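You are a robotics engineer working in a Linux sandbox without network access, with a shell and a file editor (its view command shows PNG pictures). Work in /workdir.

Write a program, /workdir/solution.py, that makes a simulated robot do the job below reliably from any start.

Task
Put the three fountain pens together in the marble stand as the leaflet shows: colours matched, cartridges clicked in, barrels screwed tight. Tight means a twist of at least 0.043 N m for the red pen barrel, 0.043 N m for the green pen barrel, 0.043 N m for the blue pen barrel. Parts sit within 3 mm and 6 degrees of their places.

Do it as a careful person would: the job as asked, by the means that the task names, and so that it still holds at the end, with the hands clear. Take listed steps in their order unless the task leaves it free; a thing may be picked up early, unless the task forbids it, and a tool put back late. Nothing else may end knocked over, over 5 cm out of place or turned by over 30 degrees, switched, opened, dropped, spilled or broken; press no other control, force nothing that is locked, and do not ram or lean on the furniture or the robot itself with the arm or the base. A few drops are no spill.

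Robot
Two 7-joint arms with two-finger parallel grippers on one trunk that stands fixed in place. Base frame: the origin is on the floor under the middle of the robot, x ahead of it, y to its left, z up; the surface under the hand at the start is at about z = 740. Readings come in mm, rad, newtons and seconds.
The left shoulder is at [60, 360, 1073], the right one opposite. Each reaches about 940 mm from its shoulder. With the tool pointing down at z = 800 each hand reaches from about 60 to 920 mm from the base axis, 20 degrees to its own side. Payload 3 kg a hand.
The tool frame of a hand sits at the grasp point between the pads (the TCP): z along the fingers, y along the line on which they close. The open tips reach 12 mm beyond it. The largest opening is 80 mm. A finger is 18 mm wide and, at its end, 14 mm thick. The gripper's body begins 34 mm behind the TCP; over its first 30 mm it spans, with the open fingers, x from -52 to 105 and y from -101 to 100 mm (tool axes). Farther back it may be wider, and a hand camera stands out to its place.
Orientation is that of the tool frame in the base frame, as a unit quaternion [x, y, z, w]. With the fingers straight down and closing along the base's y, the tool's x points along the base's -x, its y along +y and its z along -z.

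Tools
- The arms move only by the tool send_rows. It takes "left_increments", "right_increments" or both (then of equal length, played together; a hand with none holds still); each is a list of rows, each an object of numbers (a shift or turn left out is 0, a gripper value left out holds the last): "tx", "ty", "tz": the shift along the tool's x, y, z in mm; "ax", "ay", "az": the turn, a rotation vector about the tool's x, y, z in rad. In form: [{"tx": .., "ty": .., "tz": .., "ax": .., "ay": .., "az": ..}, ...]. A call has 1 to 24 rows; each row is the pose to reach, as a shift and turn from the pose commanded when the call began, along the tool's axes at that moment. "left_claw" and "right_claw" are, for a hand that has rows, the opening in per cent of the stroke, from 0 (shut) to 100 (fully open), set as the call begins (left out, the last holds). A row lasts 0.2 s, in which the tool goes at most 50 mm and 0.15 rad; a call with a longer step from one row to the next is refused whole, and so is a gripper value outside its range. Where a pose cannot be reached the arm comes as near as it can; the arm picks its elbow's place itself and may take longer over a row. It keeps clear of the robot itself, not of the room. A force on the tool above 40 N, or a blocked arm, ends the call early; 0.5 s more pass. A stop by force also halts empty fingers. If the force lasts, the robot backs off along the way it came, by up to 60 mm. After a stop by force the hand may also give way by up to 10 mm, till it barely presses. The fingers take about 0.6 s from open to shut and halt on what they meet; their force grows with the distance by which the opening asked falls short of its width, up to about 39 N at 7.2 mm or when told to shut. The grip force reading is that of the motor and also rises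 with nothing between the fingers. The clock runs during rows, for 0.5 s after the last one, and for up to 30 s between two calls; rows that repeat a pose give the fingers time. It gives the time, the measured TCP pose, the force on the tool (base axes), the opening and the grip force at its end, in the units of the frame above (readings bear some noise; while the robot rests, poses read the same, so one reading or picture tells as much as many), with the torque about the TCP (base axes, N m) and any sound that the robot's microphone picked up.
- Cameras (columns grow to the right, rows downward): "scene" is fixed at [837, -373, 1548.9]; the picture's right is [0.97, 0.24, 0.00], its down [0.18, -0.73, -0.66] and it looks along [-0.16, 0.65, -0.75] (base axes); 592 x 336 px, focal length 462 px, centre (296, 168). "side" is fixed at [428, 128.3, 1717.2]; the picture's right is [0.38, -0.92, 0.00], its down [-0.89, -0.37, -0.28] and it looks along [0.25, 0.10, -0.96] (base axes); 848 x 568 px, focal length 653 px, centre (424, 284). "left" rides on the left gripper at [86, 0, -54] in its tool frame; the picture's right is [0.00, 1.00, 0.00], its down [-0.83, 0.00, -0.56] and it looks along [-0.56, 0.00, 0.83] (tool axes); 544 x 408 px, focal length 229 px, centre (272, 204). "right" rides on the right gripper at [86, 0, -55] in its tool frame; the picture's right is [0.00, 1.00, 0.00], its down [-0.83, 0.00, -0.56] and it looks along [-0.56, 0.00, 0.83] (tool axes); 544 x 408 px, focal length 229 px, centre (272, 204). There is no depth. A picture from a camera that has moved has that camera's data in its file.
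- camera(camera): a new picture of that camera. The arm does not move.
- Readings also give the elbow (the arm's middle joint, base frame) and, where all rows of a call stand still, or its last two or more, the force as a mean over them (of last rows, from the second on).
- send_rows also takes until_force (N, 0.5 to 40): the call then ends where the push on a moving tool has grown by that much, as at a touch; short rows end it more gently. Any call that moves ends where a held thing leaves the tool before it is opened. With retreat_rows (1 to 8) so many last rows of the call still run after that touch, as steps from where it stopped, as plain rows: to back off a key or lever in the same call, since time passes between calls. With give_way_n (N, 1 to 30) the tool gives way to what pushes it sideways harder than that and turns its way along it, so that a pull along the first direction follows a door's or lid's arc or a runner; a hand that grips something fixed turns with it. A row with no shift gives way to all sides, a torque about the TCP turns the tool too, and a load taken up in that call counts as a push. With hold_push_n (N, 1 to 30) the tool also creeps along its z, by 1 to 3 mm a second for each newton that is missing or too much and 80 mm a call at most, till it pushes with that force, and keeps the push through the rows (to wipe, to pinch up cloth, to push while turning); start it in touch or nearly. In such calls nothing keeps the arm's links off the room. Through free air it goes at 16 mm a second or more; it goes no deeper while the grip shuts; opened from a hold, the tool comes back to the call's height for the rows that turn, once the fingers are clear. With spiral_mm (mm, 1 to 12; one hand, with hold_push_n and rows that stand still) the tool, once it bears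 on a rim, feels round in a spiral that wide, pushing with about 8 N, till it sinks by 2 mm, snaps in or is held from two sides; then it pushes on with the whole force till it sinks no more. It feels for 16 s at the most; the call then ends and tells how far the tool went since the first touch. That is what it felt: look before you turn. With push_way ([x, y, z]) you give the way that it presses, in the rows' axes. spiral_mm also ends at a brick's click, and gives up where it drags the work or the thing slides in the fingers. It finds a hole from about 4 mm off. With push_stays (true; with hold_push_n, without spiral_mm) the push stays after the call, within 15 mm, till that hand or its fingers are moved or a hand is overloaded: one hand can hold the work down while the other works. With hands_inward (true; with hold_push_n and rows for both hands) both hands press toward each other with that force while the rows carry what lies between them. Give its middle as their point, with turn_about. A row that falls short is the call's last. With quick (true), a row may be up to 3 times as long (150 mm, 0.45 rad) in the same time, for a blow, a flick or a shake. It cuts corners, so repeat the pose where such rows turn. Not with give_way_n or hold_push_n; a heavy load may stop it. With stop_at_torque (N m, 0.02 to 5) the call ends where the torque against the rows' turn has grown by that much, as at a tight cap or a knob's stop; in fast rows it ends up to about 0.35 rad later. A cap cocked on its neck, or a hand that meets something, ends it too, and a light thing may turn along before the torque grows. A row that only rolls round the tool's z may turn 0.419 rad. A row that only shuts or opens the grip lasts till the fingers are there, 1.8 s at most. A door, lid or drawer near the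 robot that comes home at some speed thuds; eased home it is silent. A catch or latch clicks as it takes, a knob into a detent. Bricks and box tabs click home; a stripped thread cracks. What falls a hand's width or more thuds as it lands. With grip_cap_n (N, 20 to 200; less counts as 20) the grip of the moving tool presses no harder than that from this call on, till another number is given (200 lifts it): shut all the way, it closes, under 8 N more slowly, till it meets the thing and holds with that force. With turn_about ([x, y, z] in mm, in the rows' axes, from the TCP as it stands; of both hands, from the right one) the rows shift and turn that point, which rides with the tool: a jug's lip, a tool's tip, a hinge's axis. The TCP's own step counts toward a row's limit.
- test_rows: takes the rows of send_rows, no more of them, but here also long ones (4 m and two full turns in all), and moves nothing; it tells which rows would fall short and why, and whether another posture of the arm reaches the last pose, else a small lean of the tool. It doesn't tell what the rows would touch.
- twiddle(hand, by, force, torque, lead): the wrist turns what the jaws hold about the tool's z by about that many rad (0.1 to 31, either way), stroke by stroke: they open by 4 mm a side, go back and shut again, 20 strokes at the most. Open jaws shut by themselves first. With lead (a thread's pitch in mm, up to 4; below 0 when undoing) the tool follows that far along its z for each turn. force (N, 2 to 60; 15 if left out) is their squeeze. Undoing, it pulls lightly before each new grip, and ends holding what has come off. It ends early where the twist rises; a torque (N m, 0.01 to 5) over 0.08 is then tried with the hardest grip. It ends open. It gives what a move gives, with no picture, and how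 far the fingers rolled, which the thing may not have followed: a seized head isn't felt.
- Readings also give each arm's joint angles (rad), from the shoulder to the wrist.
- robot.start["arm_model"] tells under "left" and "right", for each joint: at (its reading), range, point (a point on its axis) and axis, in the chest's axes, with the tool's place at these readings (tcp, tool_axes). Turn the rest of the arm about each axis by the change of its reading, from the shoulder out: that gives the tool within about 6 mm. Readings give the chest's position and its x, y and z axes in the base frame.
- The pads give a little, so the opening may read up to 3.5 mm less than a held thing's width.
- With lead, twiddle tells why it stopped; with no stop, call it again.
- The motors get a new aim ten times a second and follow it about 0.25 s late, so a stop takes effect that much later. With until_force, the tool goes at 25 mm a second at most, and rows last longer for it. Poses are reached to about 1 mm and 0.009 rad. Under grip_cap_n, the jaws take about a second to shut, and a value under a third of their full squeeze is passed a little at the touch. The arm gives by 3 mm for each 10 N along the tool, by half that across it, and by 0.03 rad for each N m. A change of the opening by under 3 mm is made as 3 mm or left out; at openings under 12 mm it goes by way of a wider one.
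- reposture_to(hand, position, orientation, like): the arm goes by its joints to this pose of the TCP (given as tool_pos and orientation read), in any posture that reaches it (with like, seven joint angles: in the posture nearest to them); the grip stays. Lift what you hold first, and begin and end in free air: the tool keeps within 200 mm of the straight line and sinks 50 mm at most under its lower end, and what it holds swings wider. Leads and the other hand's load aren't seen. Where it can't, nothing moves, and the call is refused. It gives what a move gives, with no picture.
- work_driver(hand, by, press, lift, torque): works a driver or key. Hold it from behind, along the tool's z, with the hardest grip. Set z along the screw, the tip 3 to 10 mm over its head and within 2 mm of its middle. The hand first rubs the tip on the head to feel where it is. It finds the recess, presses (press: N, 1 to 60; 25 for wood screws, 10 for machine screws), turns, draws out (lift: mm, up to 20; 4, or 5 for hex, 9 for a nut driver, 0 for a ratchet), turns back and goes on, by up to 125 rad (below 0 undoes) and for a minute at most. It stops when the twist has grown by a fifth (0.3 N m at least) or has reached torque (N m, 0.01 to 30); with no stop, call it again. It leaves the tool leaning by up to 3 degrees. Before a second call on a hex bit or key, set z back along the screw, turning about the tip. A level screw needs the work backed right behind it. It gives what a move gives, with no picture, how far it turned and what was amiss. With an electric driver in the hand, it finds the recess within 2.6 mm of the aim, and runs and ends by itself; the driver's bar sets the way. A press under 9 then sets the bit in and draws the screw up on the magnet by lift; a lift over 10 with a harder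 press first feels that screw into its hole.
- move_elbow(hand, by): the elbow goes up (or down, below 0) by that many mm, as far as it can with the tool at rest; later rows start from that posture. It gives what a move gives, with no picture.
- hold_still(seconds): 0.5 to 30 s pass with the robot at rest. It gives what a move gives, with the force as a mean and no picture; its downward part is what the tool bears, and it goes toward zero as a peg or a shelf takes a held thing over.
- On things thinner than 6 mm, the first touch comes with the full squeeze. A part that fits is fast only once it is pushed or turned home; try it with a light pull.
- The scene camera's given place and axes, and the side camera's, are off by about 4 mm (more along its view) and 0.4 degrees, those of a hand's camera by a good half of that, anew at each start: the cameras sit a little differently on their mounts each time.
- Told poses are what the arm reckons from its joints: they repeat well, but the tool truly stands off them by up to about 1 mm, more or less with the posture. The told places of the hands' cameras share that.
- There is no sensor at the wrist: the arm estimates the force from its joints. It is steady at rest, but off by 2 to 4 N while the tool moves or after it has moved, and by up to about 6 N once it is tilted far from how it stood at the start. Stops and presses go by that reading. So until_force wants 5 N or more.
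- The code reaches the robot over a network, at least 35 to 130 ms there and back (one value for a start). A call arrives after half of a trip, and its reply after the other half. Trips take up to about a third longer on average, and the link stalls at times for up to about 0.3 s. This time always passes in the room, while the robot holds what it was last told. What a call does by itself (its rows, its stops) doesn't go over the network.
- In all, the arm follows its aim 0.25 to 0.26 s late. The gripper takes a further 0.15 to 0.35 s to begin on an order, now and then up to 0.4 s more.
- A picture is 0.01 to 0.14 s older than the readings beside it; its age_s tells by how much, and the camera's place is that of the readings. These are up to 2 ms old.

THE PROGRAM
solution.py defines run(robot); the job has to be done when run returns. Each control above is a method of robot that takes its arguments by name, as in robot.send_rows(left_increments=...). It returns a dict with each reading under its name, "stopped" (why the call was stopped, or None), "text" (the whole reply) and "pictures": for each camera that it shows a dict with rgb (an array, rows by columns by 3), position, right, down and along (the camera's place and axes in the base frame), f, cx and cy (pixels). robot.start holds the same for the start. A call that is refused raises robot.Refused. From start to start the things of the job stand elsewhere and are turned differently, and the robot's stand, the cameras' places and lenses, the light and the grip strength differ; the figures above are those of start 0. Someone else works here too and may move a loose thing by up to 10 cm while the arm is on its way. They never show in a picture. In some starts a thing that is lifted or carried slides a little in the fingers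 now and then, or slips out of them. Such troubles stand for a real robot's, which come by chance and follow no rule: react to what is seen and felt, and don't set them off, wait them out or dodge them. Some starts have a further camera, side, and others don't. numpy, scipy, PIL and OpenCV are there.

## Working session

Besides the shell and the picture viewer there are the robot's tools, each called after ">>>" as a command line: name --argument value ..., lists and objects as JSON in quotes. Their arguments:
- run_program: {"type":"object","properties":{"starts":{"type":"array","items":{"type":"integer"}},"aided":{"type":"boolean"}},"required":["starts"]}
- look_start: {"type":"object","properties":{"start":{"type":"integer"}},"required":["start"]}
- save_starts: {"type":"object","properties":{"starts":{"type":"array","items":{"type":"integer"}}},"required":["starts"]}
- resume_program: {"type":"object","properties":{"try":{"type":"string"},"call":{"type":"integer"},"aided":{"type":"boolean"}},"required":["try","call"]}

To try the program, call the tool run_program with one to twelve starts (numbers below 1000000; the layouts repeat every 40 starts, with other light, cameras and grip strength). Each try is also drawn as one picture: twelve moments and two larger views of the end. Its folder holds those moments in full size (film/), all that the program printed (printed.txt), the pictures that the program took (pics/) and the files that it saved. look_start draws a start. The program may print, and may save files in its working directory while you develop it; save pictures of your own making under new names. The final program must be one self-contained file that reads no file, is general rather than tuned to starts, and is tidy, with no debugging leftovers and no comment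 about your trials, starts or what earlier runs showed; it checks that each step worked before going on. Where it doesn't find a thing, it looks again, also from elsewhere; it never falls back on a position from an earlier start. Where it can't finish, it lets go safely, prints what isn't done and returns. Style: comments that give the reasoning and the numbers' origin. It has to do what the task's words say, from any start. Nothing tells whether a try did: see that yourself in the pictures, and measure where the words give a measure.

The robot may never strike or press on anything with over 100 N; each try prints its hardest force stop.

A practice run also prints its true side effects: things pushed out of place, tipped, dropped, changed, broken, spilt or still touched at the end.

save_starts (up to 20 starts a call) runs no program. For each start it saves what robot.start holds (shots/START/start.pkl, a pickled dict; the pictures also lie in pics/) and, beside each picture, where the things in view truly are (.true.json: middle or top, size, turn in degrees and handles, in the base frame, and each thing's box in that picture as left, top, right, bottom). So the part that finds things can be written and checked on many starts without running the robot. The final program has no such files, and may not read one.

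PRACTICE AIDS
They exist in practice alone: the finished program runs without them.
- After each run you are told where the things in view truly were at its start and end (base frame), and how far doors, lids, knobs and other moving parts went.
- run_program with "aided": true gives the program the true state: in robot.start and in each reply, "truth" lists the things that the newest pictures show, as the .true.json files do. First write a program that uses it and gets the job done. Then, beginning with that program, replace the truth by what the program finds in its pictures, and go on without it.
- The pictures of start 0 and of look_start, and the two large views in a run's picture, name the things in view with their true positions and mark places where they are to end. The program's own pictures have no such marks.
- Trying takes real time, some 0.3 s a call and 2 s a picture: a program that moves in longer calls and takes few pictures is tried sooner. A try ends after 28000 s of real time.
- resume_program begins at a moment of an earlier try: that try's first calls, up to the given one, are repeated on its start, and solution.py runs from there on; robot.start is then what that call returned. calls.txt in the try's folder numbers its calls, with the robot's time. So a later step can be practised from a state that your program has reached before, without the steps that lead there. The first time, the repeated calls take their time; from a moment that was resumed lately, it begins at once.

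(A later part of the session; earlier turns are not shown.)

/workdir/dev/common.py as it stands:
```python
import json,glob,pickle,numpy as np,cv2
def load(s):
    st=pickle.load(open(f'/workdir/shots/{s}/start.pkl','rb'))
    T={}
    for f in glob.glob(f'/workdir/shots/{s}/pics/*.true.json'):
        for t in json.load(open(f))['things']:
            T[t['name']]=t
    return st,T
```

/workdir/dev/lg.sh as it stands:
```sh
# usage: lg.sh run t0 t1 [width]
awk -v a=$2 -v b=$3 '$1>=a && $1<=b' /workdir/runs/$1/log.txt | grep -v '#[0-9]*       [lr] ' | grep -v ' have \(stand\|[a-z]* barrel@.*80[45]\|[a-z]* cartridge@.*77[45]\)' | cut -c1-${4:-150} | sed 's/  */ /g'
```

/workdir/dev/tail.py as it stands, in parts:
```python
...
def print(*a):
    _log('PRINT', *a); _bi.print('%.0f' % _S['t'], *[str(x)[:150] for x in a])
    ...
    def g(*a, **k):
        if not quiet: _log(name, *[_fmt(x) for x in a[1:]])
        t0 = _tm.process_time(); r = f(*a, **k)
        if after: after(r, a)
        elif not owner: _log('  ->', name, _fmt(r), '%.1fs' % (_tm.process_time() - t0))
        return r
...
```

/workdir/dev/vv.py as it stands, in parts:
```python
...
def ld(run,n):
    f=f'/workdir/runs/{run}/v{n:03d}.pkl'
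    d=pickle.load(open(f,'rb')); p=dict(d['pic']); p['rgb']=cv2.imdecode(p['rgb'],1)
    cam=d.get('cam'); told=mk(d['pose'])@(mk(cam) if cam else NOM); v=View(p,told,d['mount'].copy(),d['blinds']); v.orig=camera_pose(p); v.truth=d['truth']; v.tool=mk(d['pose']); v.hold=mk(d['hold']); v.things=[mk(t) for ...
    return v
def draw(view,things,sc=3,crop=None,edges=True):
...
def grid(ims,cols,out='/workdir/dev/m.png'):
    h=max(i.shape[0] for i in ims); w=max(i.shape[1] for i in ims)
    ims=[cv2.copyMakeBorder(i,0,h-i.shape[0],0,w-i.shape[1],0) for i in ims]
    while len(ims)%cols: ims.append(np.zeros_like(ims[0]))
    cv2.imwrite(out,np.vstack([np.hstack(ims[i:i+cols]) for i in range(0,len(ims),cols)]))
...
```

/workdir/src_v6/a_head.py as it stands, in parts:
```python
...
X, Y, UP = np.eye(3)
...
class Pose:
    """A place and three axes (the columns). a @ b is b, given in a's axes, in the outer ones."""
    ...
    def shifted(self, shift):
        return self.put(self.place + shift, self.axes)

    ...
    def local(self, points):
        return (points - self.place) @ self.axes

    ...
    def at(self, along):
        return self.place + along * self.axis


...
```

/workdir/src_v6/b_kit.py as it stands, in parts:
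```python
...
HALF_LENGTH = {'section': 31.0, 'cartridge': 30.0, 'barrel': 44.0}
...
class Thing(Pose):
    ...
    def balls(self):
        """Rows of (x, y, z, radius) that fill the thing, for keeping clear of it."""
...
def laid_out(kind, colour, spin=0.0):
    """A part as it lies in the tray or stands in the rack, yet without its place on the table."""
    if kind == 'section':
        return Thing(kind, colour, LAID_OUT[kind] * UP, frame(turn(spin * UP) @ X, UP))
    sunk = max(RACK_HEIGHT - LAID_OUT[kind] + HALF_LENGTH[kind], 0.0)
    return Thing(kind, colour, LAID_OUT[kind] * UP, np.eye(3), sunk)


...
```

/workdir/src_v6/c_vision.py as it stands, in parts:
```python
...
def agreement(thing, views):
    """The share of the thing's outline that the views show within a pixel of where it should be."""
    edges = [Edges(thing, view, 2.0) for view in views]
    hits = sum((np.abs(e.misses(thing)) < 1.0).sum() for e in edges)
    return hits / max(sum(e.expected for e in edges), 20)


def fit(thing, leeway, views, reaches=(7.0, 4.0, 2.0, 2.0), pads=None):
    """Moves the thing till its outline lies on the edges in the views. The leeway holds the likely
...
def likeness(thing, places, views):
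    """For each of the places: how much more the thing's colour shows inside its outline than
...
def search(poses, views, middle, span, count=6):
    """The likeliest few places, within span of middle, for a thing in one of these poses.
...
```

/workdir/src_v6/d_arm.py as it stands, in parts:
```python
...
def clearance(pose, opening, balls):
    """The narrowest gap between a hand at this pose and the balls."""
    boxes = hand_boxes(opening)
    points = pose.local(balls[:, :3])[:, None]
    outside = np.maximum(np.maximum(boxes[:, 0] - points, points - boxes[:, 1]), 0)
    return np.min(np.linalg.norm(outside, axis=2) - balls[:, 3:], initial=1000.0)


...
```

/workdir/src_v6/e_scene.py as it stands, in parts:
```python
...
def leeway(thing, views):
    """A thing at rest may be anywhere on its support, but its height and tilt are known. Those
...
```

View /workdir/dev/m.png

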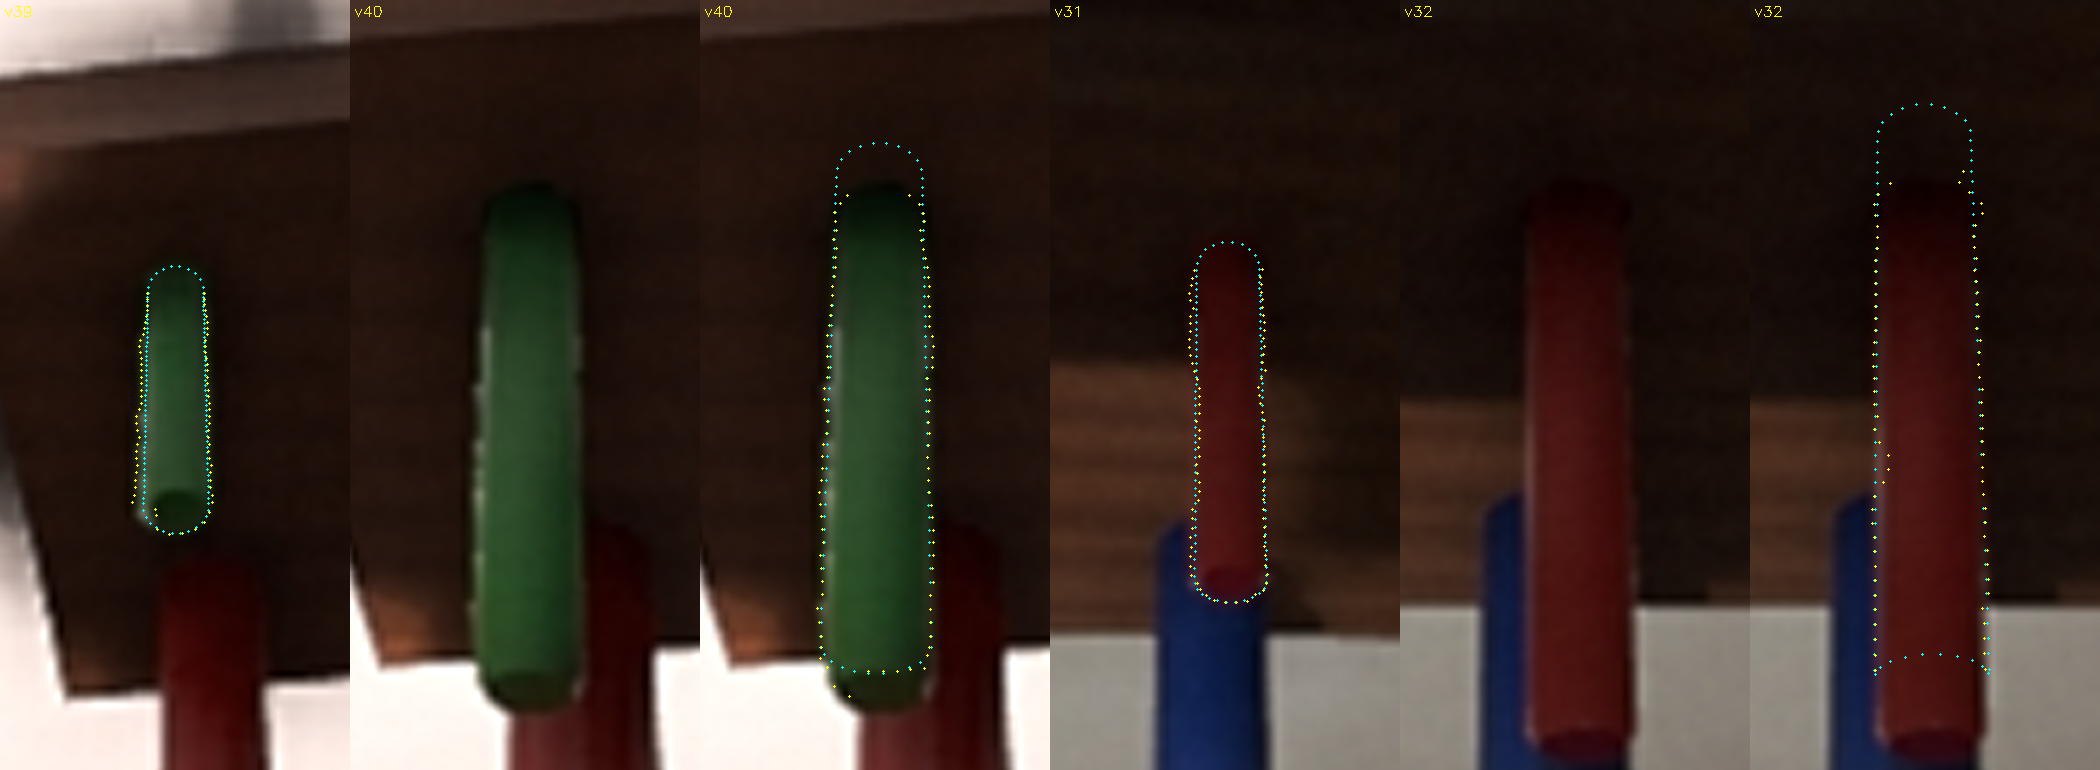

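```bash
cd /workdir && awk '$1>=378 && $1<=448' runs/035_start1113/log.txt | cut -c1-200 | sed 's/  */ /g'; grep -n "stopped\|40" runs/035_start1113/log.txt | grep -i "stop" | cut -c1-260 | head -20
```

```text
 378.1 #214 l send [1] [ 679.9 201.5 1051.5] z[ 0. -0. -100.] x[ 0. 100. -0.] F [ 2.4 -0.5 0.9] Mz 0.05 w 5.8 elb 305.0 q4 1.73
 378.9 #215 r send [1, 32.625] [679.5 136.5 987.3] z[ 0. 100. -0.] x[ -0. -0. -100.] F [-0.7 -2.9 -1.3] Mz -0.1 w 26.1 elb -210.8 q4 1.50
 379.7 #216 r send [1] [679.5 136.5 987.3] z[ 0. 100. -0.] x[ -0. -0. -100.] F [-0.7 -2.8 -1.3] Mz -0.1 w 26.1 elb -210.8 q4 1.50
 379.7 #216 put_down left hand
 381.6 #217 r repo [] [ 582.4 23.2 1013.7] z[-15. 91. -38.] x[-52. -40. -76.] F [-0.7 -1.8 -0.7] Mz -0.19 w 26.1 elb -274.9 q4 1.97
 383.5 #218 r repo [] [ 506.1 -121.9 1035. ] z[-16. 59. -79.] x[-84. -51. -21.] F [ 0.3 -0.7 -1.3] Mz -0.16 w 26.1 elb -348.0 q4 2.31
 385.4 #219 r repo [] [ 450.5 -300.4 1083.6] z[ 0. -0. -100.] x[-100. -0. -0.] F [-0.4 1.1 -0.3] Mz 0.01 w 26.1 elb -340.0 q4 2.52
 386.9 #220 l repo [] [656.9 260.5 941.7] z[ -0. -0. -100.] x[-35. 94. -0.] F [ 1.2 -1.6 0.5] Mz 0.02 w 5.8 elb 311.1 q4 1.99
 394.5 #221 l send [24, 8.0] [656.7 259.9 808.3] z[ -0. -1. -100.] x[-35. 94. -1.] F [ 2. -0.5 -0.3] Mz 0.23 w 5.8 elb 294.0 q4 2.00
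 396.6 #222 l send [8, 8.0] [656.7 259.6 795.2] z[ -0. -1. -100.] x[-35. 94. -1.] F [ 2.4 -1.5 4.9] Mz 0.21 w 5.8 elb 293.1 q4 1.99
 398.2 #223 l send [1, 32.5] [656.7 259.7 795.2] z[ -0. -0. -100.] x[-35. 94. -0.] F [2.9 0.1 1.2] Mz 0.17 w 25.8 elb 293.1 q4 1.99
 399.4 #224 l send [3] [656.3 259.9 878.5] z[ -0. -0. -100.] x[-35. 94. -0.] F [ 0.6 -0.5 -0.1] Mz -0.04 w 25.8 elb 305.3 q4 2.01
 399.4 #224 seek [cartridge, red]
 400.6 #225 l repo [] [626.5 264.8 905.7] z[ 0. -0. -100.] x[-18. 98. -0.] F [ 0.3 -1. 0.2] Mz -0.01 w 25.8 elb 312.9 q4 2.13
 400.6 #226 look left v37
 403.1 #227 l repo [] [626.9 264.8 891. ] z[ -0. 0. -100.] x[-99. 16. 0.] F [ 1.1 -0.5 -0.8] Mz -0.01 w 25.8 elb 308.1 q4 2.13
 403.1 #228 look left v38
 405.7 #229 l repo [] [627. 264.5 905.7] z[ 0. -0. -100.] x[-49. -87. 0.] F [ 0.5 -1.2 -0.1] Mz -0.16 w 25.8 elb 312.8 q4 2.13
 405.7 #230 look left v39
 405.7 #230 have red cartridge@[658.5 256.3 745. ]/[ 37. -93. -1.] found fallen 
 405.7 #230 pick [cartridge, red]
 405.7 #230 -> plan_fetch [left hand, [ 6.6 -0. 0. ] z[-100. 0. -0.] x[ 0. -0. -100.]] 1.4s
 410.1 #231 l send [1, np.float64(32.5)] [626.9 264.5 905.8] z[ 0. -0. -100.] x[-49. -87. 0.] F [ 0.4 -1.1 -0.2] Mz -0.17 w 25.8 elb 312.8 q4 2.13
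 412.4 #232 l repo [] [642.8 260. 895.8] z[ 0. 0. -100.] x[-100. 7. 0.] F [ 1.1 0. -0.3] Mz 0.04 w 25.8 elb 311.0 q4 2.06
 414.7 #233 l repo [] [659. 255.9 880.8] z[ -0. 1. -100.] x[-37. 93. 1.] F [ 0.8 -1. -0.6] Mz 0.23 w 25.8 elb 303.8 q4 1.99
 414.7 #234 look left v40
 414.7 #234 confirm OK red cartridge@[657.8 257.1 745. ]/[ 36. -93. -1.] moved [-0.7 0.8 -0. ] a 0.96 l 0.94 
 414.7 #234 confirm OK red cartridge@[657.8 257.1 744.9]/[ 36. -93. -1.] moved [ 0. -0. -0.] a 0.96 l 0.94 
 420.0 #235 l send [4, 8.0] [657.7 257.3 769. ] z[ -0. 1. -100.] x[-36. 93. 1.] F [2.9 0.2 0. ] Mz 0.08 w 25.8 elb 294.0 q4 1.96
 420.0 #236 look left v41
 420.0 #236 confirm OK red cartridge@[657.8 257.6 744.7]/[ 36. -93. -1.] moved [-0. 0.5 -0.3] a 0.72 l 0.97 
 421.5 #237 l send [3, 8.0] [658.1 256.8 752.3] z[ -0. 1. -100.] x[-36. 93. 1.] F [1.4 0. 1.7] Mz 0.12 w 25.8 elb 292.1 q4 1.95
 422.9 #238 l send [1, 0.0] [658.2 256.8 754. ] z[ -1. 1. -100.] x[-36. 93. 1.] F [ 0.9 -1.1 0. ] Mz 0.1 w 9.3 elb 293.0 q4 1.95 stops so far: 1, the hardest at 40 N stopped in row 1 (le
 422.9 #238 took red cartridge@[ 0. -0. 9.]/[-100. 0. 0.]
 424.8 #239 l send [7] [657.4 256.3 879.9] z[ -0. 1. -100.] x[-36. 93. 1.] F [ 2.6 0. -1.8] Mz -0.05 w 20.0 elb 309.0 q4 2.00 stops so far: 1, the hardest at 40 N
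 424.8 #239 hand_over left hand [[-21.00, 1.57], [-23.00, 1.57], [-25.00, 1.57], [0.00, 1.57]..8]
 424.8 #239 -> plan_meeting [ 643.1 88.5 1009. ] z[-34. -94. 0.] x[ -0. -0. -100.] 0.9s
 428.1 #240 l repo [] [628.9 194.8 907.9] z[-30. -35. -89.] x[-31. 92. -26.] F [ 0.2 -1.1 0.9] Mz -0.16 w 20.0 elb 305.0 q4 1.83 stops so far: 1, the hardest at 40 N
 429.5 #241 l repo [] [626.7 127. 952.8] z[-39. -75. -53.] x[-23. 64. -73.] F [ 0.2 -1.3 0.6] Mz -0.28 w 20.0 elb 311.0 q4 1.72 stops so far: 1, the hardest at 40 N
 431.0 #242 l repo [] [ 643.6 88.1 1008.6] z[-35. -94. 0.] x[ 0. 0. -100.] F [-1.9 0.6 -2.9] Mz 0.04 w 20.0 elb 317.0 q4 1.65 stops so far: 1, the hardest at 40 N
 431.8 #243 r send [1, 32.5] [ 449.9 -300. 1083.4] z[ 0. -0. -100.] x[-100. -0. -0.] F [-0.7 -0.3 -1.6] Mz -0.05 w 26.1 elb -339.9 q4 2.52 stops so far: 1, the hardest at 40 N
 433.8 #244 r repo [] [ 468.7 -150.7 1040.3] z[-17. 63. -75.] x[-84. -50. -22.] F [-0.3 -1.6 -0.1] Mz -0.05 w 26.1 elb -356.0 q4 2.44 stops so far: 1, the hardest at 40 N
 435.8 #245 r repo [] [ 526.4 -44. 1024.1] z[ -4. 96. -29.] x[-54. -27. -79.] F [-1. -3.2 -1.5] Mz -0.16 w 26.1 elb -319.1 q4 2.30 stops so far: 1, the hardest at 40 N
 437.7 #246 r repo [] [618.4 19.9 987.1] z[35. 94. 0.] x[ -0. 0. -100.] F [-1.8 -3.8 -0.9] Mz -0.01 w 26.1 elb -263.0 q4 2.12 stops so far: 1, the hardest at 40 N
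 440.7 #247 r send [6, 8.0] [639.6 76.3 987.9] z[35. 94. 0.] x[ -0. 0. -100.] F [-2.9 -3.3 -1.5] Mz -0.15 w 26.1 elb -238.8 q4 1.95 stops so far: 1, the hardest at 40 N
 441.8 #248 r send [1, 0.0] [639.6 76.4 987.8] z[35. 94. 1.] x[ 1. 0. -100.] F [-2.3 -3.5 -2.2] Mz 0.06 w 0.0 elb -238.0 q4 1.95 stops so far: 1, the hardest at 40 N
 443.0 #249 r send [1, 32.5] [639.6 76.4 987.8] z[35. 94. 1.] x[ 1. 0. -100.] F [-2.3 -3.1 -2.6] Mz 0.04 w 26.1 elb -238.0 q4 1.95 stops so far: 1, the hardest at 40 N
 444.7 #250 r send [2] [618.3 20.5 987.3] z[35. 94. 1.] x[ 1. 0. -100.] F [-2.2 -3. -0.7] Mz -0.02 w 26.1 elb -264.2 q4 2.12 stops so far: 1, the hardest at 40 N
 444.7 #250 PRINT the right hand shut to 0.0 mm, not on the red cartridge
 444.7 #251 PRINT the red cartridge has slipped out of the left hand
 446.6 #252 r send [1, 32.625] [618.3 20.6 987.3] z[35. 94. 0.] x[ 0. 0. -100.] F [-2.5 -3. -0.9] Mz -0.05 w 26.1 elb -263.0 q4 2.12 stops so far: 1, the hardest at 40 N
 447.4 #253 r send [1] [618.3 20.6 987.3] z[35. 94. 0.] x[ 0. 0. -100.] F [-2.2 -3. -0.8] Mz -0.03 w 26.1 elb -263.0 q4 2.12 stops so far: 1, the hardest at 40 N
 447.4 #253 survey
90: 117.3 #58       l send [24, 8.0] [774.3 -83.2 819. ] z[ 51. -30. -81.] x[-70.  40. -59.] F [0.2 2.1 0.6] Mz 0.01 w 13.9 elb 171.0 q4 1.27 stopped in row 24 (left hand): the force on the tool changed by as much as was asked; the commanded pose now lies on t
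159: 200.0 #106       l send [23, 8.0] [774.7 -16.4 819.5] z[ 41.  -0. -91.] x[-91.  -0. -41.] F [ 1.5  0.8 -0.4] Mz 0.08 w 13.9 elb 186.0 q4 1.30 stopped in row 23 (left hand): the force on the tool changed by as much as was asked; the commanded pose now lies
227: 285.4 #153       l send [24, 8.0] [777.2  51.4 817.4] z[ 19.  11. -98.] x[-85. -49. -21.] F [ 0.  -0.2  0.3] Mz 0.1 w 13.9 elb 206.8 q4 1.21 stopped in row 24 (left hand): the force on the tool changed by as much as was asked; the commanded pose now lies 
350: 422.9 #238       l send [1, 0.0] [658.2 256.8 754. ] z[  -1.    1. -100.] x[-36.  93.   1.] F [ 0.9 -1.1  0. ] Mz 0.1 w 9.3 elb 293.0 q4 1.95 stops so far: 1, the hardest at 40 N stopped in row 1 (left hand): the force on the tool passed its limit at 40 N
352: 424.8 #239       l send [7] [657.4 256.3 879.9] z[  -0.    1. -100.] x[-36.  93.   1.] F [ 2.6  0.  -1.8] Mz -0.05 w 20.0 elb 309.0 q4 2.00 stops so far: 1, the hardest at 40 N
355: 428.1 #240       l repo [] [628.9 194.8 907.9] z[-30. -35. -89.] x[-31.  92. -26.] F [ 0.2 -1.1  0.9] Mz -0.16 w 20.0 elb 305.0 q4 1.83 stops so far: 1, the hardest at 40 N
356: 429.5 #241       l repo [] [626.7 127.  952.8] z[-39. -75. -53.] x[-23.  64. -73.] F [ 0.2 -1.3  0.6] Mz -0.28 w 20.0 elb 311.0 q4 1.72 stops so far: 1, the hardest at 40 N
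357: 431.0 #242       l repo [] [ 643.6   88.1 1008.6] z[-35. -94.   0.] x[   0.    0. -100.] F [-1.9  0.6 -2.9] Mz 0.04 w 20.0 elb 317.0 q4 1.65 stops so far: 1, the hardest at 40 N
358: 431.8 #243       r send [1, 32.5] [ 449.9 -300.  1083.4] z[   0.   -0. -100.] x[-100.   -0.   -0.] F [-0.7 -0.3 -1.6] Mz -0.05 w 26.1 elb -339.9 q4 2.52 stops so far: 1, the hardest at 40 N
359: 433.8 #244       r repo [] [ 468.7 -150.7 1040.3] z[-17.  63. -75.] x[-84. -50. -22.] F [-0.3 -1.6 -0.1] Mz -0.05 w 26.1 elb -356.0 q4 2.44 stops so far: 1, the hardest at 40 N
360: 435.8 #245       r repo [] [ 526.4  -44.  1024.1] z[ -4.  96. -29.] x[-54. -27. -79.] F [-1.  -3.2 -1.5] Mz -0.16 w 26.1 elb -319.1 q4 2.30 stops so far: 1, the hardest at 40 N
361: 437.7 #246       r repo [] [618.4  19.9 987.1] z[35. 94.  0.] x[  -0.    0. -100.] F [-1.8 -3.8 -0.9] Mz -0.01 w 26.1 elb -263.0 q4 2.12 stops so far: 1, the hardest at 40 N
362: 440.7 #247       r send [6, 8.0] [639.6  76.3 987.9] z[35. 94.  0.] x[  -0.    0. -100.] F [-2.9 -3.3 -1.5] Mz -0.15 w 26.1 elb -238.8 q4 1.95 stops so far: 1, the hardest at 40 N
363: 441.8 #248       r send [1, 0.0] [639.6  76.4 987.8] z[35. 94.  1.] x[   1.    0. -100.] F [-2.3 -3.5 -2.2] Mz 0.06 w 0.0 elb -238.0 q4 1.95 stops so far: 1, the hardest at 40 N
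364: 443.0 #249       r send [1, 32.5] [639.6  76.4 987.8] z[35. 94.  1.] x[   1.    0. -100.] F [-2.3 -3.1 -2.6] Mz 0.04 w 26.1 elb -238.0 q4 1.95 stops so far: 1, the hardest at 40 N
365: 444.7 #250       r send [2] [618.3  20.5 987.3] z[35. 94.  1.] x[   1.    0. -100.] F [-2.2 -3.  -0.7] Mz -0.02 w 26.1 elb -264.2 q4 2.12 stops so far: 1, the hardest at 40 N
368: 446.6 #252       r send [1, 32.625] [618.3  20.6 987.3] z[35. 94.  0.] x[   0.    0. -100.] F [-2.5 -3.  -0.9] Mz -0.05 w 26.1 elb -263.0 q4 2.12 stops so far: 1, the hardest at 40 N
369: 447.4 #253       r send [1] [618.3  20.6 987.3] z[35. 94.  0.] x[   0.    0. -100.] F [-2.2 -3.  -0.8] Mz -0.03 w 26.1 elb -263.0 q4 2.12 stops so far: 1, the hardest at 40 N
371: 449.3 #254       r repo [] [ 526.8  -43.3 1024.3] z[ -4.  95. -30.] x[-53. -27. -80.] F [-0.1 -2.3 -0.3] Mz -0.14 w 26.1 elb -316.9 q4 2.30 stops so far: 1, the hardest at 40 N
372: 451.4 #255       r repo [] [ 470.  -150.7 1040. ] z[-17.  63. -76.] x[-83. -50. -24.] F [-0.4 -0.5  0.2] Mz -0.21 w 26.1 elb -358.9 q4 2.44 stops so far: 1, the hardest at 40 N
```

```bash
cd /workdir && awk '$1>=570 && $1<=592' runs/035_start1104/log.txt | cut -c1-200 | sed 's/  */ /g'; echo; awk '$1>=280 && $1<=300' runs/035_start1112/log.txt | cut -c1-220 | sed 's/  */ /g'
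```

```text
 571.1 #322 l send [9] [745.6 -5.6 999.3] z[ 21. -0. -98.] x[-98. -0. -21.] F [-0.2 0.6 -0.6] Mz -0.09 w 14.2 elb 215.0 q4 1.28
 571.1 #322 insert left hand [749.2 232.3 891.9] z[ 20. 0. -98.] x[-98. 0. -20.]
 572.5 #323 l repo [] [ 747.6 113.4 1015.2] z[ 20. -0. -98.] x[-98. 0. -20.] F [-0.4 0.7 1.1] Mz 0.1 w 14.2 elb 262.9 q4 1.55
 573.7 #324 l repo [] [ 749. 233.1 1000. ] z[ 20. -0. -98.] x[-98. -0. -20.] F [1.2 0.3 0.3] Mz 0.1 w 14.2 elb 301.9 q4 1.72
 573.7 #325 look left v60
 573.7 #325 hold green barrel@[ 5.4 -0.1 29. ]/[-21. 0. -98.] agree 0.85 
 573.7 #325 confirm OK green cartridge@[748.7 232. 845.8]/[ -1. -0. 100.] moved [-0.7 -0. -0.3] a 0.97 l 1.00 
 573.7 #325 mouth [748.3 232. 876.1] off [-1.1 -0. 13. ]
 576.3 #326 l send [3, 8.0] [747. 231.5 958.2] z[ 21. 0. -98.] x[-98. 0. -21.] F [ 0.3 -1. 1.1] Mz 0.08 w 14.2 elb 296.8 q4 1.77
 576.3 #327 look left v61
 576.3 #327 hold green barrel@[ 5.2 -0. 29.1]/[-21. -0. -98.] agree 0.87 
 576.3 #327 confirm OK green cartridge@[749.2 231.9 846.1]/[ 1. 0. 100.] moved [ 0.4 -0.3 0. ] a 0.89 l 0.88 
 576.3 #327 mouth [749.5 231.9 876.1] off [ 0.7 -0.2 13. ]
 581.9 #328 l send [24, 8.0] [747.7 232.5 895.2] z[ 21. 0. -98.] x[-98. 0. -21.] F [1.1 0.6 2.3] Mz 0.08 w 14.2 elb 290.9 q4 1.78
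 583.5 #329 l send [5, 8.0] [748.9 232. 891.9] z[ 22. 0. -98.] x[-98. 0. -22.] F [-2. 1.2 8.4] Mz 0.09 w 14.2 elb 291.0 q4 1.78
 583.5 #329 PRINT the green barrel found nothing to rest on
 584.2 #330 l send [1, 0.0] [748.9 232. 891.9] z[ 22. 0. -98.] x[-98. 0. -22.] F [-0.8 1.1 6.9] Mz 0.09 w 14.2 elb 291.0 q4 1.78
 585.4 #331 l send [3] [748.3 232.2 993. ] z[ 21. 0. -98.] x[-98. 0. -21.] F [ 1.7 -0.5 1.4] Mz -0.14 w 14.2 elb 302.1 q4 1.74
 586.1 #332 r send [1, 32.5] [ 449.6 -299.6 1083.8] z[ -0. 0. -100.] x[-100. -0. 0.] F [ 1.2 -1.2 0.3] Mz 0.04 w 26.0 elb -342.0 q4 2.52
 586.9 #333 r send [1] [ 449.6 -299.6 1083.8] z[ -0. 0. -100.] x[-100. -0. 0.] F [ 1.2 -1.2 0.3] Mz 0.04 w 26.0 elb -342.0 q4 2.52
 586.9 #333 insert left hand [748.4 232.1 891.8] z[ 20. 0. -98.] x[-98. 0. -20.]
 587.7 #334 l send [1] [ 748.5 232.1 1000.2] z[ 21. 0. -98.] x[-98. 0. -21.] F [0.1 0.8 0.6] Mz -0.17 w 14.2 elb 303.0 q4 1.73
 588.5 #335 l repo [] [748.5 232.2 999.8] z[ 20. -0. -98.] x[-98. 0. -20.] F [ 1.9 1.3 -0.8] Mz 0.06 w 14.2 elb 302.9 q4 1.72
 588.5 #336 look left v62
 588.5 #336 hold green barrel@[ 5.3 -0.1 29.2]/[-21. 0. -98.] agree 0.84 
 588.5 #336 confirm NO green cartridge@[749.3 231.9 846.2]/[ 0. 0. 100.] moved [0. 0. 0.] a 0.00 l 0.00 
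 588.5 #336 mouth [749.3 231.9 876.2] off [ 0. 0. 13.]
 591.1 #337 l send [3, 8.0] [748.6 232.5 958.2] z[ 21. 0. -98.] x[-98. 0. -21.] F [0. 0. 1.8] Mz 0.02 w 14.2 elb 299.0 q4 1.76
 591.1 #338 look left v63
 591.1 #338 hold green barrel@[ 5.3 -0.1 29.2]/[-21. 0. -98.] agree 0.88 
 591.1 #338 confirm NO green cartridge@[749.4 232.3 846.2]/[ 0. -0. 100.] moved [ 0.1 -0.1 0.1] a 0.18 l 0.26 
 591.1 #338 mouth [749.3 232.3 876.1] off [ 0. 0. 13.]

 280.7 #151 l send [23, 8.0] [724.9 277.2 818.1] z[ 0. -0. -100.] x[-100. 0. -0.] F [-1.1 1.8 0. ] Mz -0.05 w 13.8 elb 301.1 q4 1.72 stopped in row 23 (left hand): the force on the tool changed by as muc
 280.7 #151 let_go left hand [section, blue]
 281.8 #152 l send [1, 32.5] [723.6 277.5 818.3] z[ 0. -0. -100.] x[-100. 0. -0.] F [-1.3 2.1 -0.5] Mz -0.06 w 25.8 elb 301.0 q4 1.72
 281.8 #153 look left v30
 281.8 #153 confirm OK blue section@[724.5 277.7 798.3]/[ -1. 0. 100.] moved [ 0. 0.2 -0.6] a 0.61 l 1.00 
 282.9 #154 l send [2] [723.8 277.2 880.2] z[ 0. 0. -100.] x[-100. 0. -0.] F [ 0.3 -0.6 -1.4] Mz -0.03 w 25.8 elb 306.1 q4 1.74
 282.9 #154 pick [cartridge, red]
 282.9 #154 -> plan_fetch [left hand, [ 0. 0. 27.4] z[ 0. 0. -100.] x[26. 97. 0.]] 1.1s
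 286.3 #155 l send [1, np.float64(32.5)] [724. 277.2 880.5] z[ 0. 0. -100.] x[-100. 0. -0.] F [ 0.1 -0.8 -0.8] Mz -0.06 w 25.8 elb 306.1 q4 1.73
 288.1 #156 l repo [] [648.1 183.5 896. ] z[ 0. 1. -100.] x[-61. 79. 0.] F [-0.9 1.2 0.4] Mz -0.08 w 25.8 elb 282.0 q4 1.97
 289.9 #157 l repo [] [573.7 90.1 881.1] z[ 0. 0. -100.] x[26. 96. 0.] F [-0.8 0.4 -0.6] Mz 0.01 w 25.8 elb 255.0 q4 2.11
 289.9 #158 look left v31
 289.9 #158 confirm OK red cartridge@[573. 90.1 776.8]/[ -0. 0. 100.] moved [-1. 0.2 -0. ] a 1.00 l 0.95 
 289.9 #158 confirm OK red cartridge@[573.1 90. 776.8]/[ -1. 0. 100.] moved [ 0. -0. -0.] a 1.00 l 0.95 
 293.1 #159 l send [3, 8.0] [573.2 90.3 827.1] z[ 1. -1. -100.] x[26. 97. -0.] F [-0.3 0.2 0.9] Mz 0.13 w 25.8 elb 241.0 q4 2.11
 293.1 #160 look left v32
 293.1 #160 confirm OK red cartridge@[572.8 90. 776.9]/[ -1. 0. 100.] moved [-0.2 0. -0. ] a 0.98 l 1.00 
 295.1 #161 l send [4, 8.0] [573.5 90.2 815.1] z[ 2. -1. -100.] x[26. 97. -0.] F [-0.9 1.4 3.4] Mz 0.01 w 25.8 elb 238.0 q4 2.11 stopped in row 4 (left hand): the force on the tool changed by as much as was 
 295.1 #161 PRINT something is in the way of the left hand at the red cartridge
 295.9 #162 l send [1, 32.5] [572.8 90.5 815.3] z[ 1. -0. -100.] x[26. 97. -0.] F [-0.9 0.6 3.3] Mz -0.01 w 25.8 elb 238.0 q4 2.11
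 296.9 #163 l send [2] [573.4 90.1 882.1] z[ 1. -0. -100.] x[26. 97. -0.] F [-0.4 -1.3 -0.2] Mz -0.07 w 25.8 elb 259.0 q4 2.12
 297.7 #164 r send [1, 32.5] [ 400.2 -230. 1083.7] z[ 0. 0. -100.] x[-100. 0. 0.] F [-0.7 2.3 -0.6] Mz -0.15 w 25.5 elb -356.9 q4 2.60
 298.6 #165 r send [1] [ 400.2 -230. 1083.7] z[ 0. 0. -100.] x[-100. 0. 0.] F [-0.7 2.5 -0.7] Mz -0.15 w 25.5 elb -356.9 q4 2.60
 298.6 #165 survey
```

```bash
cd /workdir && grep -n "have" runs/035_start1112/log.txt | head -24 | cut -c1-130; sh dev/lg.sh 035_start1112 298 335 150; cd dev; python3 - <<'E'
from vv import *
from common import load
v=ld('035_start1112',32)
tool=Pose([573.5,90.2,815.1],v.tool.axes)
for t in v.things: print(t, tool.local(t.at(HALF_LENGTH.get(t.kind,0))), clearance(tool.shifted(-11*UP),26,t.balls()))
ims=[draw(ld('035_start1112',n),[],1) for n in (31,32)]
grid(ims,2)
E
for r in 035_start1109 035_start1113; do grep -A14 "pick \[cartridge" /workdir/runs/$r/log.txt | grep -B1 "send \[1, 0.0\].* 75[0-9]\.[0-9] *\]" | cut -c1-170; done
```

```text
19:  25.8 #15   have stand@[761.9 335.5 764.3]/[ -0.  -0. 100.]   
20:  25.8 #15   have green barrel@[625.5 136.9 806.8]/[ -0.   0. 100.] found  
21:  25.8 #15   have red cartridge@[574.   89.9 776.8]/[  0.  -0. 100.] found  
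22:  25.8 #15   have green cartridge@[571.8  40.6 776.8]/[ -0.   0. 100.] found  
23:  25.8 #15   have blue cartridge@[576.  139.8 776.8]/[ -0.  -0. 100.] found  
24:  25.8 #15   have red section@[605.2 214.1 763.1]/[99. 14.  0.] found  
25:  25.8 #15   have green section@[591.6 312.4 763.1]/[99. 15.  0.] found  
26:  25.8 #15   have blue section@[598.6 263.2 763.1]/[99. 12.  0.] found  
35:  43.4 #22   have red section@[605.5 213.3 763.1]/[99. 14.  0.] found  
102: 129.3 #68   have green section@[591.6 313.1 762.5]/[99. 13.  0.] found  
169: 210.1 #114   have blue section@[598.4 263.5 762.6]/[99. 13.  0.] found  
255: 308.9 #173   have stand@[762.1 336.  764.4]/[ -0.  -0. 100.]   
256: 308.9 #173   have green barrel@[625.4 137.1 806.9]/[ -0.   0. 100.] found  
257: 308.9 #173   have red cartridge@[574.2  89.4 776.9]/[ -0.  -0. 100.] found  
258: 308.9 #173   have green cartridge@[571.8  40.7 776.9]/[ -0.   0. 100.] found  
259: 308.9 #173   have blue cartridge@[576.  139.7 776.9]/[ -0.  -0. 100.] found  
260: 308.9 #173   have red barrel@[621.9  37.1 806.9]/[ -0.  -0. 100.] found  
261: 308.9 #173   have blue barrel@[623.4  87.  806.9]/[ -0.   0. 100.] found  
262: 308.9 #173   have blue section@[725.5 278.7 798.9]/[  0.   0. 100.]   
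263: 308.9 #173   have red section@[798.7 393.3 799. ]/[  0.   0. 100.]   
264: 308.9 #173   have green section@[762.1 336.  798.9]/[  0.   0. 100.]   
273: 319.9 #180   have red cartridge@[573.2  88.8 776.9]/[  0.  -0. 100.] found  
 298.6 #165 survey
 302.2 #168 look left v33
 304.4 #170 look left v34
 308.9 #173 look left v35
 308.9 #173 have green barrel@[625.4 137.1 806.9]/[ -0. 0. 100.] found 
 308.9 #173 have red cartridge@[574.2 89.4 776.9]/[ -0. -0. 100.] found 
 308.9 #173 have green cartridge@[571.8 40.7 776.9]/[ -0. 0. 100.] found 
 308.9 #173 have blue cartridge@[576. 139.7 776.9]/[ -0. -0. 100.] found 
 308.9 #173 have red barrel@[621.9 37.1 806.9]/[ -0. -0. 100.] found 
 308.9 #173 have blue barrel@[623.4 87. 806.9]/[ -0. 0. 100.] found 
 308.9 #173 have blue section@[725.5 278.7 798.9]/[ 0. 0. 100.] 
 308.9 #173 have red section@[798.7 393.3 799. ]/[ 0. 0. 100.] 
 308.9 #173 have green section@[762.1 336. 798.9]/[ 0. 0. 100.] 
 308.9 #173 examine red cartridge@[574.2 89.4 776.9]/[ -0. -0. 100.]
 314.6 #176 look left v36
 317.3 #178 look left v37
 319.9 #180 look left v38
 319.9 #180 have red cartridge@[573.2 88.8 776.9]/[ 0. -0. 100.] found 
 319.9 #180 pick [cartridge, red]
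 319.9 #180 -> plan_fetch [left hand, [-0.7 0.2 27.3] z[ 20. -5. -98.] x[-94. 25. -21.]] 1.1s
 325.5 #183 look left v39
 325.5 #183 confirm OK red cartridge@[571.5 89.4 776.9]/[ 0. -0. 100.] moved [-1.7 0.6 -0. ] a 0.96 l 1.00 
 325.5 #183 confirm OK red cartridge@[571.5 89.4 776.9]/[ 0. -0. 100.] moved [-0. -0. -0.] a 0.96 l 1.00 
 328.9 #185 look left v40
 328.9 #185 confirm OK red cartridge@[570.7 88.9 776.9]/[ 0. 0. 100.] moved [-0.7 -0.5 -0. ] a 0.96 l 1.00 
 332.0 #187 took red cartridge@[ 4.9 0. 26.8]/[-21. -0. -98.]
 334.0 #188 insert left hand [798.1 392.9 875.2] z[ 18. 10. -98.] x[-85. -49. -21.]
stand [285.22 116.96  50.57] 126.00801552056413
green barrel [ 58.55  38.24 -35.59] 14.581181847767997
red cartridge [-0.26 -0.66  8.11] 8.91531218078605
green cartridge [-48.31  11.27   8.56] 35.847249344441494
blue cartridge [ 48.53 -10.6    8.07] 36.02676837505661
blue section [220.13  97.08 -14.81] 128.54381237842773
red section [349.88 137.83 -15.04] 259.2055653485566
green section [285.   117.45 -14.93] 193.05581790151058
 596.2 #344       l send [3, 8.0] [605.8 138.8 752.2] z[  -1.    1. -100.] x[ 90. -44.  -1.] F [ 3.  -0.6  0.9] Mz 0.23 w 26.0 elb 246.1 q4 2.02
 597.4 #345       l send [1, 0.0] [605.6 138.3 752.2] z[  -1.    0. -100.] x[ 90. -44.  -1.] F [ 1.3 -1.   2.1] Mz 0.14 w 5.6 elb 246.1 q4 2.02
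 492.2 #279       l send [3, 8.0] [658.7 255.5 752.4] z[  -1.    2. -100.] x[-36.  93.   2.] F [-0.1  0.6  0.6] Mz 0.15 w 26.1 elb 289.1 q4 1.94 stops so far: 1, the hard
 493.3 #280       l send [1, 0.0] [658.9 255.5 752.4] z[  -1.    2. -100.] x[-36.  93.   2.] F [0.3 0.  1.8] Mz 0.12 w 5.8 elb 289.1 q4 1.94 stops so far: 1, the hardest 
```

```bash
cd /workdir/dev && cat sv.py; python3 - <<'E'
from vv import *
V=[ld('035_start1112',n) for n in range(1,7)]
for v in V: v.mount=V[-1].mount
last=ld('035_start1112',8)
for v in V: v.mount=last.mount
ims=[draw(v,[],1) for v in V]
grid(ims,3)
for name,pl in ((('barrel','red'),[621.9,37.1,806.9]),(('barrel','blue'),[623.4,87,806.9]),(('barrel','green'),[625.4,137.1,806.9])):
    t=laid_out(*name); t.place=np.array(pl)
    s=fit(t,leeway(t,V),V)
    print(name,s.place,agreement(s,V),[round(agreement(s,[v]),2) for v in V],likeness(s,s.place[None],V),[likeness(s,s.place[None],[v]).round(2)[0] for v in V])
    print([ (g.place) for g in search([laid_out(*name)],V,np.array([762,336,764.]),560)])
E
```

```text
from vv import *
from common import load
import os,re
NM={'section':'nib section','cartridge':'ink cartridge','barrel':'pen barrel'}
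def survey_views(run):
    L=open(f'/workdir/runs/{run}/log.txt').read()
    pre=L[:L.index(' have ')]; ns=[int(n) for n in re.findall(r'look \w+ v(\d+)',pre)]
    nxt=ld(run,ns[-1]+1); V=[ld(run,n) for n in ns]
    for v in V: v.mount=nxt.mount if v.hand==nxt.hand else v.mount
    return V,nxt.things[0]
if __name__=='__main__':
  for run in sorted(glob.glob(sys.argv[1] if len(sys.argv)>1 else '../runs/03[34]*')):
    run=os.path.basename(run); S,T=load(int(run.split('start')[1])%40)
    V,stand=survey_views(run)
    sc=Scene(); sc.stand=stand; t0=time.time()
    sc.adopt(list(itertools.product(KINDS,COLOURS)),V,stand.place)
    out=[]
    for k,c in itertools.product(KINDS,COLOURS):
        t=T.get(f'{c} {NM[k]}'); p=sc.loose.get((k,c))
        if not p: out.append(' MISS'); continue
        if not t: out.append('  ?  '); continue
        e=norm(level(p.place-np.array(t['centre'])))
        out.append('%4.1f/%.2f'%(e,agreement(p,V))+('!' if e>4 else ''))
    print(run[-4:],len(V),*out,'%.0fs'%(time.time()-t0),'lum %.0f'%V[0].rgb.mean())
('barrel', 'red') [621.43  38.97 806.85] 0.8152173913043478 [np.float64(0.9), np.float64(0.0), np.float64(0.5), np.float64(0.0), np.float64(0.0), np.float64(0.0)] [0.] [np.float64(0.97), np.float64(0.0), np.float64(0.0), np.float64(0.0), np.float64(0.0), np.float64(0.0)]
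[array([934.5 , 268.5 , 805.04]), array([917.  , 271.  , 805.04]), array([944.5 , 268.5 , 805.04]), array([917.  , 393.5 , 805.04])]
('barrel', 'blue') [623.64  86.63 806.88] 0.4462809917355372 [np.float64(0.64), np.float64(0.0), np.float64(0.15), np.float64(0.0), np.float64(0.0), np.float64(0.0)] [0.36] [np.float64(0.71), np.float64(0.0), np.float64(0.0), np.float64(0.0), np.float64(0.0), np.float64(0.0)]
[array([922.  , 196.  , 805.04]), array([619.5 ,  93.5 , 805.04]), array([937.  , 193.5 , 805.04]), array([949.5 , 191.  , 805.04])]
('barrel', 'green') [625.24 137.47 806.93] 0.6363636363636364 [np.float64(0.68), np.float64(0.0), np.float64(0.8), np.float64(0.0), np.float64(0.0), np.float64(0.0)] [0.74] [np.float64(0.74), np.float64(0.0), np.float64(0.73), np.float64(0.0), np.float64(0.0), np.float64(0.0)]
[array([624.5 , 133.5 , 805.04]), array([629.5 , 126.  , 805.04]), array([624.5 , 143.5 , 805.04]), array([927.  , 233.5 , 805.04]), array([937.  , 231.  , 805.04]), array([909.5 , 236.  , 805.04])]
```

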